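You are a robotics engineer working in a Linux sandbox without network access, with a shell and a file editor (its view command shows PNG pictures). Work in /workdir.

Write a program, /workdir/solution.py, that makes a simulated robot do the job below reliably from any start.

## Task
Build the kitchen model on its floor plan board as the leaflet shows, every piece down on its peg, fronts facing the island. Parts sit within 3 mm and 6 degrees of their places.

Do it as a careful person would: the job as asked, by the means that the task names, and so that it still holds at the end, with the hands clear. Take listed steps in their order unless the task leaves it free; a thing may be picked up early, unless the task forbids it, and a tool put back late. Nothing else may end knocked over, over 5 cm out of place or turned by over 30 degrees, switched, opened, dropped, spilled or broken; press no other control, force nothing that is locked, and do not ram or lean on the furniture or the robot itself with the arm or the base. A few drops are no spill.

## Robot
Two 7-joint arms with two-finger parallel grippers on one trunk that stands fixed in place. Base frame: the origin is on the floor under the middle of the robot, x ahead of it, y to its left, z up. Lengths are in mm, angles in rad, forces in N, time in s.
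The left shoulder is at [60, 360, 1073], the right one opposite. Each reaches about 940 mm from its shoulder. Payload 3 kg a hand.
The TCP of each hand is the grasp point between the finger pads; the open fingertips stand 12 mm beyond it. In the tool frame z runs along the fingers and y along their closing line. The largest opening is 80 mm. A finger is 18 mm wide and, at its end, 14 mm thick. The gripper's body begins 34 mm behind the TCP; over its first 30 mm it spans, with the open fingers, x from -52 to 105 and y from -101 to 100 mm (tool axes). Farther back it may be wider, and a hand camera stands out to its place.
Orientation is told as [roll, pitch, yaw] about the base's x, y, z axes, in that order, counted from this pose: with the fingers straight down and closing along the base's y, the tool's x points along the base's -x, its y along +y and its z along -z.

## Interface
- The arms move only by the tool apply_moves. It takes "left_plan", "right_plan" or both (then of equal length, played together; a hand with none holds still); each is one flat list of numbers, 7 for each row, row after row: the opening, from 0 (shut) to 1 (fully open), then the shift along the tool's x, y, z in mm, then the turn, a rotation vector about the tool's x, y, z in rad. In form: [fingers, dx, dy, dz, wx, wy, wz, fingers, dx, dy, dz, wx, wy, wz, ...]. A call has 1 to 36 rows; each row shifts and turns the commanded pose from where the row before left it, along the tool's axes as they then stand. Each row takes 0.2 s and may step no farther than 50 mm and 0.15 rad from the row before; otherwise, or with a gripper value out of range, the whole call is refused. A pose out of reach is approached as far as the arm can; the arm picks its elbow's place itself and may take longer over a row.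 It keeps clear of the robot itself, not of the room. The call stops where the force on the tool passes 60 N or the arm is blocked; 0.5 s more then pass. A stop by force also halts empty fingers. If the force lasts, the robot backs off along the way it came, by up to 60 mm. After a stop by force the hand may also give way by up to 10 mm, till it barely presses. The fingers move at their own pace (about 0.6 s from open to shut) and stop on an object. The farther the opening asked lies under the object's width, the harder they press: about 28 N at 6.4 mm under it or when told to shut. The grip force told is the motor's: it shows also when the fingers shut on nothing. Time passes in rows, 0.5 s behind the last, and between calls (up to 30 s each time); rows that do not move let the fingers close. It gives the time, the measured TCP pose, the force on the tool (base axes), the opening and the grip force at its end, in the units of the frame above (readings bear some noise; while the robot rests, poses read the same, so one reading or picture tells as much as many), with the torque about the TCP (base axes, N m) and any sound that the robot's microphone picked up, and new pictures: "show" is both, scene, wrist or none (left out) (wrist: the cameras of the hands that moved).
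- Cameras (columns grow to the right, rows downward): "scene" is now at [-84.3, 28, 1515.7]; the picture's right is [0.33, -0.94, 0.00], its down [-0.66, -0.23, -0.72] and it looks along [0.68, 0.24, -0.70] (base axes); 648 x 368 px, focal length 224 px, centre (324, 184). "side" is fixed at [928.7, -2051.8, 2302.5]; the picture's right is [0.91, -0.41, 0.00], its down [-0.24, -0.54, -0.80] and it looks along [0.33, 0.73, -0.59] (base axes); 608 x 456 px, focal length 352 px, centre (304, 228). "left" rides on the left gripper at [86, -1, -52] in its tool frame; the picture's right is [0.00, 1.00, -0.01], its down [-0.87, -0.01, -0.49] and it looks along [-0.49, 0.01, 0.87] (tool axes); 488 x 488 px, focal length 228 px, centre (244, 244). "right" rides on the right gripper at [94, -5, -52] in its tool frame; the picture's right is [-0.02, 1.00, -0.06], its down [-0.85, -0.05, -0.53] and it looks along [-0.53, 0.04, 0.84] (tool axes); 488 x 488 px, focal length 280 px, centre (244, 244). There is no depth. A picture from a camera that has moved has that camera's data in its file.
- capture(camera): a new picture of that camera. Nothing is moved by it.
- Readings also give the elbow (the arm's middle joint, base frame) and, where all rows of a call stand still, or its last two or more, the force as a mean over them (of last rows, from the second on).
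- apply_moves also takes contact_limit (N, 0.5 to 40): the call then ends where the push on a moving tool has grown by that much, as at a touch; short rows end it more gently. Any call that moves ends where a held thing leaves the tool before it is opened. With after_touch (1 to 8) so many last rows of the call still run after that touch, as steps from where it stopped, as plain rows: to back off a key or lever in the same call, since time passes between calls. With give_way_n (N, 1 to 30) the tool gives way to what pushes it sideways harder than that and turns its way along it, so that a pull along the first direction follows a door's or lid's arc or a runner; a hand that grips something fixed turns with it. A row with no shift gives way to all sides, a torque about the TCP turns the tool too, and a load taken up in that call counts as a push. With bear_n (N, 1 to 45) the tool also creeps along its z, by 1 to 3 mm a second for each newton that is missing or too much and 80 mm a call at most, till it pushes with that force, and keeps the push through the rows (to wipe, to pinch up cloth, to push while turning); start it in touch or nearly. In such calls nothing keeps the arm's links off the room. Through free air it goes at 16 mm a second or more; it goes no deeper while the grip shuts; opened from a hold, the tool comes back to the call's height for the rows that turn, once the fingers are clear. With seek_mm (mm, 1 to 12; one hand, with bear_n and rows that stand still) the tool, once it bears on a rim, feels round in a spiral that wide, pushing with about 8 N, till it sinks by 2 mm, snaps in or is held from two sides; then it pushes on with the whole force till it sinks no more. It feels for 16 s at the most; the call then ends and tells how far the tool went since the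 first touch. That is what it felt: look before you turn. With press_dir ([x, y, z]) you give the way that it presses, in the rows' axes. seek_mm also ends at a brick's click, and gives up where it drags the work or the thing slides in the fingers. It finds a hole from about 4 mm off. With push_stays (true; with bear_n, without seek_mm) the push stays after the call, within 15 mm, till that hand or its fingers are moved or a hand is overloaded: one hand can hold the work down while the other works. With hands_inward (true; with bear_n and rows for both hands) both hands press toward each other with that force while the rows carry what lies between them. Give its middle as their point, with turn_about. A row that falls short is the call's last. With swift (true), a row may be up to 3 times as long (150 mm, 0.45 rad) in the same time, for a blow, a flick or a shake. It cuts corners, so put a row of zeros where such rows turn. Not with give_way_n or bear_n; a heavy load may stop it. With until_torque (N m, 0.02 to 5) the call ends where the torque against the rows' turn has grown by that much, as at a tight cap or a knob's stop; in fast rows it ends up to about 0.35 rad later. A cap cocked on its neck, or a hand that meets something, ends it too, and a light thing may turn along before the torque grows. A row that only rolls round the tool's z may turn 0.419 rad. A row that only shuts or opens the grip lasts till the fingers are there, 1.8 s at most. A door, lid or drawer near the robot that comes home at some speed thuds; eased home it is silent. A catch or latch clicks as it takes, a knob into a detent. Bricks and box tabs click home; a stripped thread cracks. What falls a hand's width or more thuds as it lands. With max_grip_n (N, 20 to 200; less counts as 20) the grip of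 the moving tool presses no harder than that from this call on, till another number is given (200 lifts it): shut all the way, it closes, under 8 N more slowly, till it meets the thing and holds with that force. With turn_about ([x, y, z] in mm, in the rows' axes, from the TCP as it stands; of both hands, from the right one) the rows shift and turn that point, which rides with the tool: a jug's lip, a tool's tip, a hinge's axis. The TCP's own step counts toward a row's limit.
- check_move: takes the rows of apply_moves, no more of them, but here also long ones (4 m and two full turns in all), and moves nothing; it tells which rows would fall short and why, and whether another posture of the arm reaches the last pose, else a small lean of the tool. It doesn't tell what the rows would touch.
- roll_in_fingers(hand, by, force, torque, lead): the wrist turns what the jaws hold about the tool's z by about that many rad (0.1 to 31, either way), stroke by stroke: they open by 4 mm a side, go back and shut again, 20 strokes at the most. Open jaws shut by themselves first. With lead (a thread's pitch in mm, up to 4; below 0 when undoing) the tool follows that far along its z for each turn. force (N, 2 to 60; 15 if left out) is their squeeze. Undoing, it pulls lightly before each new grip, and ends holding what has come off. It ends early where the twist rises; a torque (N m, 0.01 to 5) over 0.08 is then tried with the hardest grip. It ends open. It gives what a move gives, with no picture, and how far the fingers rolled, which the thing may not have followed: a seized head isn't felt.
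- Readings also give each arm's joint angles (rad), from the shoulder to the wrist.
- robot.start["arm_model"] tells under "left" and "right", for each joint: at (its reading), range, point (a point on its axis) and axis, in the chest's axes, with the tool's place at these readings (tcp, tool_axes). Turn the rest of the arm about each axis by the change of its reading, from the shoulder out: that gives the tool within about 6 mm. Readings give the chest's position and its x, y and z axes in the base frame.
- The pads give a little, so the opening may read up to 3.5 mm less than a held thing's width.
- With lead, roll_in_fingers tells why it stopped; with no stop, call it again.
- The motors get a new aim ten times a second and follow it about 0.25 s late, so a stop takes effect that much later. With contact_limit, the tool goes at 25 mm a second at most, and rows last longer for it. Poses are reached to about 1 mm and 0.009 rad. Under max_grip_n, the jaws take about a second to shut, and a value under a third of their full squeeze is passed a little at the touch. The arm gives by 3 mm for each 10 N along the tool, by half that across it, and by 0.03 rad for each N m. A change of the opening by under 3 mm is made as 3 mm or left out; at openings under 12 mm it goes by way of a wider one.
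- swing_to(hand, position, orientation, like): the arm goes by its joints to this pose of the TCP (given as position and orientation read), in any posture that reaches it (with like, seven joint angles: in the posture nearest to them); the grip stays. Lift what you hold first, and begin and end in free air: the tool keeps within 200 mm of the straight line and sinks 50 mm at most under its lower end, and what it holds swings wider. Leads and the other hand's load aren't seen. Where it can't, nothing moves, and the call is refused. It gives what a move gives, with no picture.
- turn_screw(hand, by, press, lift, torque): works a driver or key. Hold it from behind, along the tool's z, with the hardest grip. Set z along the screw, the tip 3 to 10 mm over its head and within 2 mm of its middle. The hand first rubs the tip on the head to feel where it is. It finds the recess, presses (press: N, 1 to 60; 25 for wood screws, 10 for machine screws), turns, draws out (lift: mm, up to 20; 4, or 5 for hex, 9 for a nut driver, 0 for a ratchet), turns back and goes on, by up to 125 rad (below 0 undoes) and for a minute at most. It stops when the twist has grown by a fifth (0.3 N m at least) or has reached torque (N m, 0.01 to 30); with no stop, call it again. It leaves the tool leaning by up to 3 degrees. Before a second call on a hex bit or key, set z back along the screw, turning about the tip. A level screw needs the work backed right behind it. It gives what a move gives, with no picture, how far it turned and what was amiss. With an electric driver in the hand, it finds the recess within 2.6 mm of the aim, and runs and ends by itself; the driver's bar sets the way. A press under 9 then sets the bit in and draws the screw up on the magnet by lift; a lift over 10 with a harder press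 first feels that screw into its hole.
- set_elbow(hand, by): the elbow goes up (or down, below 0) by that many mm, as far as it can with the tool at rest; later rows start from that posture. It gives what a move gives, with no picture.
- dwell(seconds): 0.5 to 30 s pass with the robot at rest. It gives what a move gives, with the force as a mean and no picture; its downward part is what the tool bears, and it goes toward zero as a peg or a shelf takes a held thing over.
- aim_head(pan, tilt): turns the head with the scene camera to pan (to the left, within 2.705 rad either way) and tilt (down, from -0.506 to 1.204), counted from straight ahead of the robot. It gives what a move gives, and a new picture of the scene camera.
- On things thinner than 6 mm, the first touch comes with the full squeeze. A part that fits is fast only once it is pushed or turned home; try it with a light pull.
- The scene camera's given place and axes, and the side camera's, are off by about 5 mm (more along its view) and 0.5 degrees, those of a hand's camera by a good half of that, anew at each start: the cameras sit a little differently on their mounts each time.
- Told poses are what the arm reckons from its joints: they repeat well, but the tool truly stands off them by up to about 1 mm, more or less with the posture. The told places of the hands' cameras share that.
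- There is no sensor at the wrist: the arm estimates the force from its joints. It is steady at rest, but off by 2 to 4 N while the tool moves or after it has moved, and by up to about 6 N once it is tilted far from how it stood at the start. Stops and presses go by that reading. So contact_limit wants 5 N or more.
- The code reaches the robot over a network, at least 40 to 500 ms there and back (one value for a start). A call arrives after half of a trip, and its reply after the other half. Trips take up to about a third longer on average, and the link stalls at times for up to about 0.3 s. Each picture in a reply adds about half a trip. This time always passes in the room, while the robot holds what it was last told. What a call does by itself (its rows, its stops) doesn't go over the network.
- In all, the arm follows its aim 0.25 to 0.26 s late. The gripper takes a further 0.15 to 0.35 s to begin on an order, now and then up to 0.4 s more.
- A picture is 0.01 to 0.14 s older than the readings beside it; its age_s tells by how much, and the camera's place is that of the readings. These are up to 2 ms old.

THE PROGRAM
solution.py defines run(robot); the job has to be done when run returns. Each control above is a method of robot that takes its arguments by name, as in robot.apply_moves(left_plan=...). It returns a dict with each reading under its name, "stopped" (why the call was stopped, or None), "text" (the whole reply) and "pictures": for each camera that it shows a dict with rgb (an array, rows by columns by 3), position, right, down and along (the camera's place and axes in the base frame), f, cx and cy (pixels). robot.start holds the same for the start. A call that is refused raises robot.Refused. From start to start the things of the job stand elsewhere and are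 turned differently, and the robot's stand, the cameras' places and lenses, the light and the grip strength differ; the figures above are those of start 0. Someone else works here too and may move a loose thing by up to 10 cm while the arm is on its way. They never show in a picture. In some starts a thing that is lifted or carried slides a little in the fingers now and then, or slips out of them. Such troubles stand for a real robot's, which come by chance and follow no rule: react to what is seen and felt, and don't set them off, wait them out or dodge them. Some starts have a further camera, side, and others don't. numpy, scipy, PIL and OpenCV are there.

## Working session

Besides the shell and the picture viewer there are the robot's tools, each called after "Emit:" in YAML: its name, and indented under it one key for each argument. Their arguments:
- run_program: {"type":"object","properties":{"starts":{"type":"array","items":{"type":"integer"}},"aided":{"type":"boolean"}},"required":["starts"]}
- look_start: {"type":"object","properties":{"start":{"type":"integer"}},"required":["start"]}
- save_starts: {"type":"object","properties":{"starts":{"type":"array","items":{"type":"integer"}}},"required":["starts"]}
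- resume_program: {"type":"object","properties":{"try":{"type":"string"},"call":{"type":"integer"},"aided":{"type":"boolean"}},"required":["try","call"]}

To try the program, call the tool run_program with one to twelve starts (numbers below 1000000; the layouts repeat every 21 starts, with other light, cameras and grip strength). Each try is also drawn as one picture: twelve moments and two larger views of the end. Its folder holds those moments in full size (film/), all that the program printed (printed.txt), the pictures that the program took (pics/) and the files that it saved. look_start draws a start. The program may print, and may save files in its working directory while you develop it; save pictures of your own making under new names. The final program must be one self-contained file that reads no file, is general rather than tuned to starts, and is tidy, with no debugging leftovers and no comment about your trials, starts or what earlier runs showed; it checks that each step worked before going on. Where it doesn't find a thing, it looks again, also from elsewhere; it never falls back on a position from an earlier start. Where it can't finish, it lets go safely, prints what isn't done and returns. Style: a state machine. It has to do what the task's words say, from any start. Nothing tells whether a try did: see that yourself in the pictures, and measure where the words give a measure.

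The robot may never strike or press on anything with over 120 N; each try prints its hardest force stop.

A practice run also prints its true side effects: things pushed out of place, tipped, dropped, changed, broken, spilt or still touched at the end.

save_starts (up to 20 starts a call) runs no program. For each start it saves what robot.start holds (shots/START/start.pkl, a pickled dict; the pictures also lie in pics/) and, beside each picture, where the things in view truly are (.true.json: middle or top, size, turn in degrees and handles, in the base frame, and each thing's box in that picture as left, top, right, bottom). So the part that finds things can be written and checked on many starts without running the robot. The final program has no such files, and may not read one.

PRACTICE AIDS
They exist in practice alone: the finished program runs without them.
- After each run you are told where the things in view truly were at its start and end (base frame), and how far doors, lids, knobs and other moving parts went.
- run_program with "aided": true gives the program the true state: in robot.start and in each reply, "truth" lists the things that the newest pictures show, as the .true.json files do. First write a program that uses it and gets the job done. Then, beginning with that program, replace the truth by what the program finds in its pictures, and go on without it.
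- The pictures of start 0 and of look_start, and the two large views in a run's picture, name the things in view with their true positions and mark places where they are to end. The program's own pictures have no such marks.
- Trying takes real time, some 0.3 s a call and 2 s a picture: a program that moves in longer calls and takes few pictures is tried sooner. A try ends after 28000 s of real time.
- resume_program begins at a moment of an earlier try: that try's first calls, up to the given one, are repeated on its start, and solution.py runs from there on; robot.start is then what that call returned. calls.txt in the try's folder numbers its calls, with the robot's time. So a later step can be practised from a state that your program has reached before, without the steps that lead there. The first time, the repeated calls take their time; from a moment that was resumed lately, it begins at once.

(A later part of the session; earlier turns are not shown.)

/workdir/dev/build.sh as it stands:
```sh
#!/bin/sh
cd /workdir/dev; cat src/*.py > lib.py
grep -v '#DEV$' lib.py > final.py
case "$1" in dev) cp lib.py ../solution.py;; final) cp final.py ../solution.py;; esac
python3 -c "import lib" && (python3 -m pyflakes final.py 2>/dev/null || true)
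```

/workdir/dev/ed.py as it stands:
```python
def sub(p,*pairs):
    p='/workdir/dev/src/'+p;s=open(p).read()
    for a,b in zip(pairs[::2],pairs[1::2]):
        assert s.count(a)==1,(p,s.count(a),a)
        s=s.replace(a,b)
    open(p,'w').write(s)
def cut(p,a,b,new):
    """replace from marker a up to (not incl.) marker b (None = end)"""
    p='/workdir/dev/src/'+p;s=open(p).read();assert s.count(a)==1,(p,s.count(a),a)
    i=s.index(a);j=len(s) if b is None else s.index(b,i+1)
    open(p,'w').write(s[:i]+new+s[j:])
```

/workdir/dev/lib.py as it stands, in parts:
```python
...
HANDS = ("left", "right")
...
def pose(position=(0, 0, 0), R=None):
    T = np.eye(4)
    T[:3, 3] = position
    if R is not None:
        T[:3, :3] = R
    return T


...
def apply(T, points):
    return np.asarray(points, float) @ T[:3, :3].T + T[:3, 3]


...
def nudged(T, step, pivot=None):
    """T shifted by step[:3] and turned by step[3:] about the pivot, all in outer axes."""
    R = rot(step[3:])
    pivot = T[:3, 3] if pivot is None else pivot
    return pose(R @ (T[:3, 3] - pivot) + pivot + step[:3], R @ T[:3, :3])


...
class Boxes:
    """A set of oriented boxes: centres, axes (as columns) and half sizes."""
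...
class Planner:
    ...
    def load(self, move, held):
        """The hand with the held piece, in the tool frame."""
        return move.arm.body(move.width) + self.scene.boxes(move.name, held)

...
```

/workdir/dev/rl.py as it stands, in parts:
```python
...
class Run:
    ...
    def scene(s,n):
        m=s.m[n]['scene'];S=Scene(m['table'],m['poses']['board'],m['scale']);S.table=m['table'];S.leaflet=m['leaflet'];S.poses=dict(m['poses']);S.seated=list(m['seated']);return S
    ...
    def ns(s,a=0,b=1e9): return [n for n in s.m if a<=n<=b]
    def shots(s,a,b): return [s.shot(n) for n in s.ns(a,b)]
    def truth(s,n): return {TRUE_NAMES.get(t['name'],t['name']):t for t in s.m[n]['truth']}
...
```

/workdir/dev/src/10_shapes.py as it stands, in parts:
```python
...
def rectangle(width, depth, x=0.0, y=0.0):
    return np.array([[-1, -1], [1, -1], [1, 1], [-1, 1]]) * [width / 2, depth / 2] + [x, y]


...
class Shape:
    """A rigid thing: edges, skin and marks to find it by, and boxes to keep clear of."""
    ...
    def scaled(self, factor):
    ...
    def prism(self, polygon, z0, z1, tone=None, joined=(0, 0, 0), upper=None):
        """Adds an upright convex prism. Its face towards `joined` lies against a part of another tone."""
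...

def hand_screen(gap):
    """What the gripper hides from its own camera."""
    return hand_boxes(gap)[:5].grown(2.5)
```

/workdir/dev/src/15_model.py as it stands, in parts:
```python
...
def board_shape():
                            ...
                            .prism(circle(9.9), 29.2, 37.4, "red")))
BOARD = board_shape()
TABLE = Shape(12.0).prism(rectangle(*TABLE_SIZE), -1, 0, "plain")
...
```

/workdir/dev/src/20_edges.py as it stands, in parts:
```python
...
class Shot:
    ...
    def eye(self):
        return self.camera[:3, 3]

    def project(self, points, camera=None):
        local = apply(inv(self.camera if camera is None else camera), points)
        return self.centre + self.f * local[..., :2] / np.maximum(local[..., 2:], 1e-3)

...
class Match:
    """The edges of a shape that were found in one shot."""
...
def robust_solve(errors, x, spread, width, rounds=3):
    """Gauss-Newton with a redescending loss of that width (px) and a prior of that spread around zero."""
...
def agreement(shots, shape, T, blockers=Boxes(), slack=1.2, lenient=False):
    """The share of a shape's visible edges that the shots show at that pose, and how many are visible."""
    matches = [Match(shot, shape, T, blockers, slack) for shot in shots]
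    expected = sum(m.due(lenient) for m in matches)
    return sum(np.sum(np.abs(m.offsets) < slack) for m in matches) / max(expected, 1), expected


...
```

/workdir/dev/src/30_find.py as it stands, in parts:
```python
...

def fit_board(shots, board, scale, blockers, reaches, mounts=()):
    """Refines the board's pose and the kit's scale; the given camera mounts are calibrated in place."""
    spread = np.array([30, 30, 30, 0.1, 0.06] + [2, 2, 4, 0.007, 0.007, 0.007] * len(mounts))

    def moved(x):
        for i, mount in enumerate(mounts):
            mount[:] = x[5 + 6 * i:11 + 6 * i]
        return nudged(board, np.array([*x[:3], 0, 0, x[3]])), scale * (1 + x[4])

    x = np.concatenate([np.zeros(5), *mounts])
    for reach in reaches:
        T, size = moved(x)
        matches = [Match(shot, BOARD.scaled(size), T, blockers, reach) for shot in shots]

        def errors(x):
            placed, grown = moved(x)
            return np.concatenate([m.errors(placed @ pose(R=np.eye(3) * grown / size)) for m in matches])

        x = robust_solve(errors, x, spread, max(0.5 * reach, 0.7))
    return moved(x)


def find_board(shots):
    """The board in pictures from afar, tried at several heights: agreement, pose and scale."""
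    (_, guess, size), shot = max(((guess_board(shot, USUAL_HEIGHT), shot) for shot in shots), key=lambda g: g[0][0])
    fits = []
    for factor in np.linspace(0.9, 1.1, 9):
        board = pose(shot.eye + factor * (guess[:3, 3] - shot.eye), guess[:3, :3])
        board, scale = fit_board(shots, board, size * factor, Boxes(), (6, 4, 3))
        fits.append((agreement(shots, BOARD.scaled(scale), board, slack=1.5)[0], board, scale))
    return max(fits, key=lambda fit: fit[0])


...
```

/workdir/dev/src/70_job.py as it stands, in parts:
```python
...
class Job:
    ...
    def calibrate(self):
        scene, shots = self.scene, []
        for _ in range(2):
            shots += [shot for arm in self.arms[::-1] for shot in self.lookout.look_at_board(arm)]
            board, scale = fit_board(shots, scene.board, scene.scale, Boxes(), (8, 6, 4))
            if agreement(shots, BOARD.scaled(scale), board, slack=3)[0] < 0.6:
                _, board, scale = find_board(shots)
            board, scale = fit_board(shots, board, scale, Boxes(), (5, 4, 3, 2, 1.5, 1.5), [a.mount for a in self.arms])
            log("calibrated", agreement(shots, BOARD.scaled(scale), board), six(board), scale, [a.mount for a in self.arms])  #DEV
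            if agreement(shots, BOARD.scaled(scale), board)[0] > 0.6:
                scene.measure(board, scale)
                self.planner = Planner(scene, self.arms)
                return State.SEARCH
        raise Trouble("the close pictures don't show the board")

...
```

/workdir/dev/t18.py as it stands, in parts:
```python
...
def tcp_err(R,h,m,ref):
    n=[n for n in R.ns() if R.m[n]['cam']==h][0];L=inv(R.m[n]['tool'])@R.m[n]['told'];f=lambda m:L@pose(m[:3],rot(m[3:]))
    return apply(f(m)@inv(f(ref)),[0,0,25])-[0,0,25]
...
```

```bash
cd /workdir/dev && cat > /tmp/e.py <<'E'
import sys; sys.path.insert(0,'/workdir/dev')
from ed import *
cut('30_find.py','def fit_board','def find_board','''def fit_board(shots, board, scale, reaches, mounts=()):
    """Refines the board's pose and the kit's scale.

    Camera mounts that are given are calibrated in place, by the board and by the pads of the open fingers.
    The tool may then stand a little off its told pose in each shot.
    """
    sways = len(shots) * bool(mounts)
    spread = np.array([30, 30, 30, 0.1, 0.06] + [3, 3, 5, 0.007, 0.007, 0.007] * len(mounts)
                      + [0.5, 0.5, 0.5, 0.0015, 0.0015, 0.0015] * sways)

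    def moved(x):
        for i, mount in enumerate(mounts):
            mount[:] = x[5 + 6 * i:11 + 6 * i]
        return nudged(board, np.array([*x[:3], 0, 0, x[3]])), scale * (1 + x[4])

    def as_seen(x, T):
        steps = x[len(x) - 6 * sways:].reshape(-1, 6)
        return [nudged(T, step, shot.tool[:3, 3]) for shot, step in zip(shots, steps)] or [T] * len(shots)

    x = np.concatenate([np.zeros(5), *mounts, np.zeros(6 * sways)])
    for reach in reaches:
        T, size = moved(x)
        matches = [Match(shot, BOARD.scaled(size), seen, Boxes(), reach) for shot, seen in zip(shots, as_seen(x, T))]
        pads = [Match(shot.unscreened(), PADS, shot.tool, Boxes(), 0.7 * reach ** 2) for shot in shots[:sways]]

        def errors(x):
            placed, grown = moved(x)
            return np.concatenate([m.errors(m.shot.tool) for m in pads] + [
                0.4 * m.errors(seen @ pose(R=np.eye(3) * grown / size)) for m, seen in zip(matches, as_seen(x, placed))])

        x = robust_solve(errors, x, spread, max(0.4 * reach, 0.6))
    fit_board.fit = [agreement([shot], BOARD.scaled(size), seen)[0] for shot, seen in zip(shots, as_seen(x, T))]  #DEV
    return moved(x)


''')
sub('30_find.py','size * factor, Boxes(), (6','size * factor, (6')
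sub('20_edges.py','''    def project(self''','''    def unscreened(self):
        """The same shot, for looking at the hand itself."""
        shot = copy.copy(self)
        shot.blockers = Boxes()
        return shot

    def project(self''')
sub('10_shapes.py','''def hand_screen''','''def pads_shape():
    """The dark pads of the fully open fingers, in the tool frame."""
    shape = Shape(1.5)
    for side in (-1, 1):
        shape.prism(rectangle(16.3, 8.9, 0, 44.25 * side), -5.1, 10.6, "dark", upper=rectangle(16.3, 10.5, 0, 45.03 * side))
    return shape


def hand_screen''')
sub('15_model.py','BOARD = board_shape()','BOARD, PADS = board_shape(), pads_shape()')
sub('70_job.py','scene.scale, Boxes(), (8, 6, 4)','scene.scale, (8, 6, 4)','scale, Boxes(), (5, 4, 3, 2, 1.5, 1.5)','scale, (5, 4, 4, 3, 2, 1.5, 1.5)',
'if agreement(shots, BOARD.scaled(scale), board)[0] > 0.6','if agreement(shots, BOARD.scaled(scale), board, slack=2)[0] > 0.55')
E
python3 /tmp/e.py && sh build.sh; cat > t19.py <<'E'
from t18 import *
for r in sys.argv[1:]:
    R=Run(r);fn=f'/workdir/data/ref{r}.pkl';shots=[R.shot(n) for n in R.ns()[4:16]];S=R.scene(R.ns()[5]);M={h:np.zeros(6) for h in HANDS}
    ref=pickle.load(open(fn,'rb')) if os.path.exists(fn) else {h:[R.m[n]['mount'] for n in R.ns()[17:] if R.m[n]['cam']==h][0] for h in HANDS}
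    for s in shots: s.mount=M[R.m[s.n]['cam']]
    t=time.time();B,sc=fit_board(shots,S.board,S.scale,(8,6,4));a=agreement(shots, BOARD.scaled(sc), B, slack=3)[0];B,sc=fit_board(shots,B,sc,(5,4,4,3,2,1.5,1.5),list(M.values()))
    print(r,*[tcp_err(R,h,M[h],ref[h]).round(1) for h in HANDS],np.round([a,agreement(shots,BOARD.scaled(sc),B,slack=2)[0],min(fit_board.fit)],2),(apply(B,BOARD.middle*sc)-R.truth(R.ns()[5])['board']['centre']).round(1),round(sc-R.scene(R.ns()[17]).scale,4),round(time.time()-t,1))
E
python3 t19.py 013_start2 013_start4 013_start6 013_start10 013_start18 012_start16 012_start17 013_start0 013_start7 013_start19
```

```text
013_start2 [-0.5 -0.4 -0.4] [0.1 1.  0.7] [0.65 0.84 0.75] [-0.8  0.2 -0.7] -0.0009 1.4
013_start4 [ 0.1  0.2 -0.3] [ 0.3  0.3 -0.1] [0.7  0.92 0.74] [-0.7 -0.3 -0.6] 0.002 1.4
013_start6 [-0.2  0.1  0.3] [-0.   0.1 -0.1] [0.66 0.94 0.87] [-0.1  0.4 -0.4] 0.0016 1.4
013_start10 [ 0.3  0.1 -0.1] [ 0.2 -0.4  0.5] [0.72 0.97 0.92] [ 0.3 -0.2 -0.7] 0.0014 1.5
013_start18 [ 1.9 -1.1 -1.2] [ 1.5  0.8 -1.3] [0.68 0.84 0.34] [-1.5 -0.4  0.1] 0.0069 1.4
012_start16 [ 0.6  0.1 -0.3] [ 0.4  0.  -0.6] [0.88 0.99 0.93] [-0.6  0.4 -0.3] 0.0016 1.5
012_start17 [ 0.4  0.2 -0.3] [ 0.1 -0.1  0. ] [0.9  0.98 0.85] [-0.2 -0.   0. ] 0.0008 1.4
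013_start0 [0.1 0.  0.3] [-0.  -0.1  0.4] [0.77 0.97 0.87] [-0.1 -0.3 -0.4] 0.0001 1.3
013_start7 [ 1.2  0.7 -1. ] [ 0.4 -0.8  0.7] [0.68 0.95 0.88] [-0.2 -1.4 -0.1] 0.0026 1.3
013_start19 [ 0.  -0.3 -0.5] [ 0.6 -0.1  0.2] [0.73 0.93 0.74] [-0.1 -0.1 -1. ] 0.0026 1.3
```

```bash
cd /workdir/dev; python3 sm.py '013_start6' 250 1500 420; python3 sm.py '013_start10' 250 1500 300;python3 sm.py '013_start18' 200 800 250
```

```text
##### 013_start6
79 SEARCH L23 unsure [microwave, oven, narrow cabinet, dishwasher, sink] missing [] L7 unsure [microwave, sink] missing [] L4 unsure [microwave] missing [] L3 found [microwave, fridge, oven, pantry] unsure [microwave] missing []
328 #177 corner L E#184[corn 0.5 -2.7 -0.3 y-0 t0/0] E#190[corn 2.4 0.2 -0.1 y0 t0/0] E#193[corn 2.7 -0.5 -0.1 y-0 t0/0] (-0.1,0.1:-0.1)
376 #198 narrow cabinet R (-0.6,-0.0:-0.1)
422 #223 drawers L>tbl
472 #247 drawers R (0.5,0.1:-0.0)
518 #273 dishwasher R E#287[dish 0.3 0.8 23.9 y0 t0/1] !!#287 CARRY was stopped (it fell short) E#293[dish -0.1 0.8 23.1 y-0 t1/1] !!#293 CARRY was stopped (it fell short) E#299[dish 0.2 0.5 23.3 y-0 t0/0] !!#299 CARRY was stopped (it fell short) E#307[dish -0.3 0.3 23.6 y-0 t0/0] !!#307 CARRY was stopped (it fell short) E#313[dish 0.1 0.7 23.2 y0 t0/0] !!#313 CARRY was stopped (it fell short) E#319[dish -0.5 0.9 23.
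628 FINISH
##### 013_start10
74 SEARCH L23 unsure [wall, narrow cabinet, drawers, sink] missing [] L6 found [wall, corner, narrow cabinet, drawers, dishwasher, sink, wide cabinet] unsure [drawers] missing [] L3 found [corner, narrow cabinet, drawers, dishwasher, sink, wide cabinet] unsure [drawers] missing [] L3 found [corner, 
258 #165 corner L E#180[corn -0.0 0.2 1.7 y0 t0/1] (-0.2,0.4:-0.1)
301 #185 narrow cabinet R (0.2,0.2:-0.1)
340 #210 drawers L !!#217 GRASP was stopped ( 2 (left hand): the force on the tool changed by as much as was asked; 
364 SEARCH L6 found [] unsure [] missing []
388 #241 drawers L !!#246 GRASP was stopped ( 5 (left hand): the arm was blocked (forearm on something outside); 
413 SEARCH L6 found [] unsure [] missing []
440 #274 drawers L !!#278 GRASP was stopped ( 2 (left hand): the force on the tool changed by as much as was asked; 
458 SEARCH L6 found [] unsure [] missing []
478 #301 drawers L E#318[draw 0.4 -0.2 1.8 y-0 t0/0] (-0.0,0.2:0.1)
519 #323 dishwasher L (-0.3,-0.5:-0.1)
559 #348 sink L (-0.0,-0.3:0.6)
594 #369 wide cabinet L (-0.4,0.3:0.2) !!#395 CHOOSE no hand can get the wall to its peg
634 SEARCH L5 found [] unsure [] missing [] !!#418 CHOOSE no hand can get the wall to its peg
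671 SEARCH L5 found [] unsure [] missing [] !!#433 CHOOSE no hand can get the wall to its peg
694 SEARCH L5 found [] unsure [] missing [] !!#448 CHOOSE no hand can get the wall to its peg
716 SEARCH L5 found [] unsure [] missing [] !!#463 CHOOSE no hand can get the wall to its peg
736 SEARCH L5 found [wall] unsure [] missing [] E#478[wall 290.2 -513.5 -32.5 y35 t93/0] !!#478 CHOOSE no hand can get the wall to its peg
757 SEARCH L7 found [wall] unsure [] missing [] E#499[wall 65.1 -83.4 10.8 y-33 t0/0]
793 #499 wall L ?#504 wall 0.214 E#504[wall 65.2 -84.0 10.8 y-34 t0/0]
824 SEARCH L7 found [wall] unsure [] missing []
850 #525 wall L !!#528 GRASP was stopped ( 20 (left hand): the force on the tool changed by as much as was asked; 
880 SEARCH MOVED#528[wall -3 -7 0 y-1 t0] L6 found [] unsure [] missing []
906 #551 wall L>tbl
941 #572 wall L (0.2,-0.1:-0.1)
976 #593 microwave L (0.4,0.3:-0.1)
1013 #615 fridge L (0.5,-0.2:-0.1)
1050 #636 oven L E#648[oven -0.1 0.2 17.5 y-0 t0/0] !!#648 CARRY was stopped (it fell short) ~#654 H [0. 6.7 0.2] E#654[oven 0.1 -0.1 10.9 y-0 t0/1] E#657[oven 0.3 -0.4 11.0 y-0 t0/0]
1093 #663 oven R E#681[oven 0.1 -1.1 19.8 y-0 t0/1] !!#681 CARRY was stopped (it fell short) E#687[oven 0.8 -1.1 19.5 y0 t0/1] E#690[oven -0.0 -1.0 19.8 y0 t0/1] !!#690 SET_DOWN was stopped (it fell short) ~#695 H [-2.8 6. 2.1] E#695[oven 0.8 1.4 13.6 y-0 t2/1] E#698[oven 1.1 0.6 12.8 y-0 t0/1]
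1150 #704 oven R (0.2,-0.3:0.1)
1175 #725 pantry R E#732[pant 0.3 -1.2 1.3 y4 t0/0] E#739[pant -0.4 1.1 18.6 y-0 t0/0] !!#739 CARRY was stopped (it fell short) E#745[pant 1.3 1.3 18.8 y-1 t0/0] E#748[pant 1.9 1.6 18.2 y0 t0/0] !!#748 SET_DOWN was stopped (it fell short) E#753[pant 0.2 1.0 18.1 y0 t0/1] E#756[pant 0.8 1.6 18.3 y-0 
1283 FINISH
##### 013_start18
95 SEARCH L23 unsure [microwave, oven, pantry, wide cabinet] missing [] L6 unsure [microwave, oven, pantry] missing [] L5 found [microwave, fridge, oven, pantry] unsure [oven, pantry] missing [] L4 found [microwave, fridge, oven, pantry] unsure [oven
373 #181 microwave L>tbl
419 #201 corner L ~#215 H [-2.9 2.6 2.8] E#218[corn 0.0 -2.2 -1.7 y-0 t0/3] (-0.5,0.0:-0.7)
462 #223 narrow cabinet L (0.1,-0.2:-0.1)
500 #244 drawers L>tbl ~#258 H [-2.6 0.9 0.4]
544 #266 drawers L ?#286 corner 0.332 (-0.2,-0.4:-0.0)
595 SEARCH L7 found [] unsure [] missing []
636 #314 dishwasher L (0.5,0.0:-0.0)
684 #335 sink R ~#357 L [-0.5 0.4 7.3] ~#360 H [-1.3 1. 7.4] E#360[sink 1.3 0.9 -0.8 y0 t7/0] E#363[sink 1.4 0.3 -0.5 y0 t0/7] (-0.1,0.3:6.7) E#369[sink 1.8 0.6 -1.0 y-0 t0/7] (1.7,-0.3:1.5)
```

```bash
cd /workdir; ls dev dev/src; wc -l dev/src/*.py
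```

```text
dev:
base.py
build.sh
collect.py
crops.py
ds.py
ed.py
exp1.py
exp2.py
expbase.py
faces.py
final.py
fitboard.py
hv.py
ik1.py
lay.py
ld.py
leaf.py
lib.py
mos.py
old_hunt.py
ortho0.py
par.sh
pf.py
rf.sh
rl.py
seg.sh
sm.py
src
t1.py
t10.py
t10b.py
t11.py
t12.py
t13.py
t14.py
t15.py
t16.py
t17.py
t18.py
t19.py
t2.py
t20.py
t3.py
t4.py
t5.py
t6.py
t7.py
t8.py
t9.py
tr.py
viz.py

dev/src:
00_head.py
01_dev.py
10_shapes.py
15_model.py
20_edges.py
30_find.py
35_hunt.py
40_arm.py
50_grips.py
60_scene.py
62_lookout.py
65_plan.py
70_job.py
   195 dev/src/00_head.py
    37 dev/src/01_dev.py
   155 dev/src/10_shapes.py
   127 dev/src/15_model.py
   283 dev/src/20_edges.py
   127 dev/src/30_find.py
   177 dev/src/35_hunt.py
   361 dev/src/40_arm.py
   131 dev/src/50_grips.py
    92 dev/src/60_scene.py
   194 dev/src/62_lookout.py
   290 dev/src/65_plan.py
   368 dev/src/70_job.py
  2537 total
```

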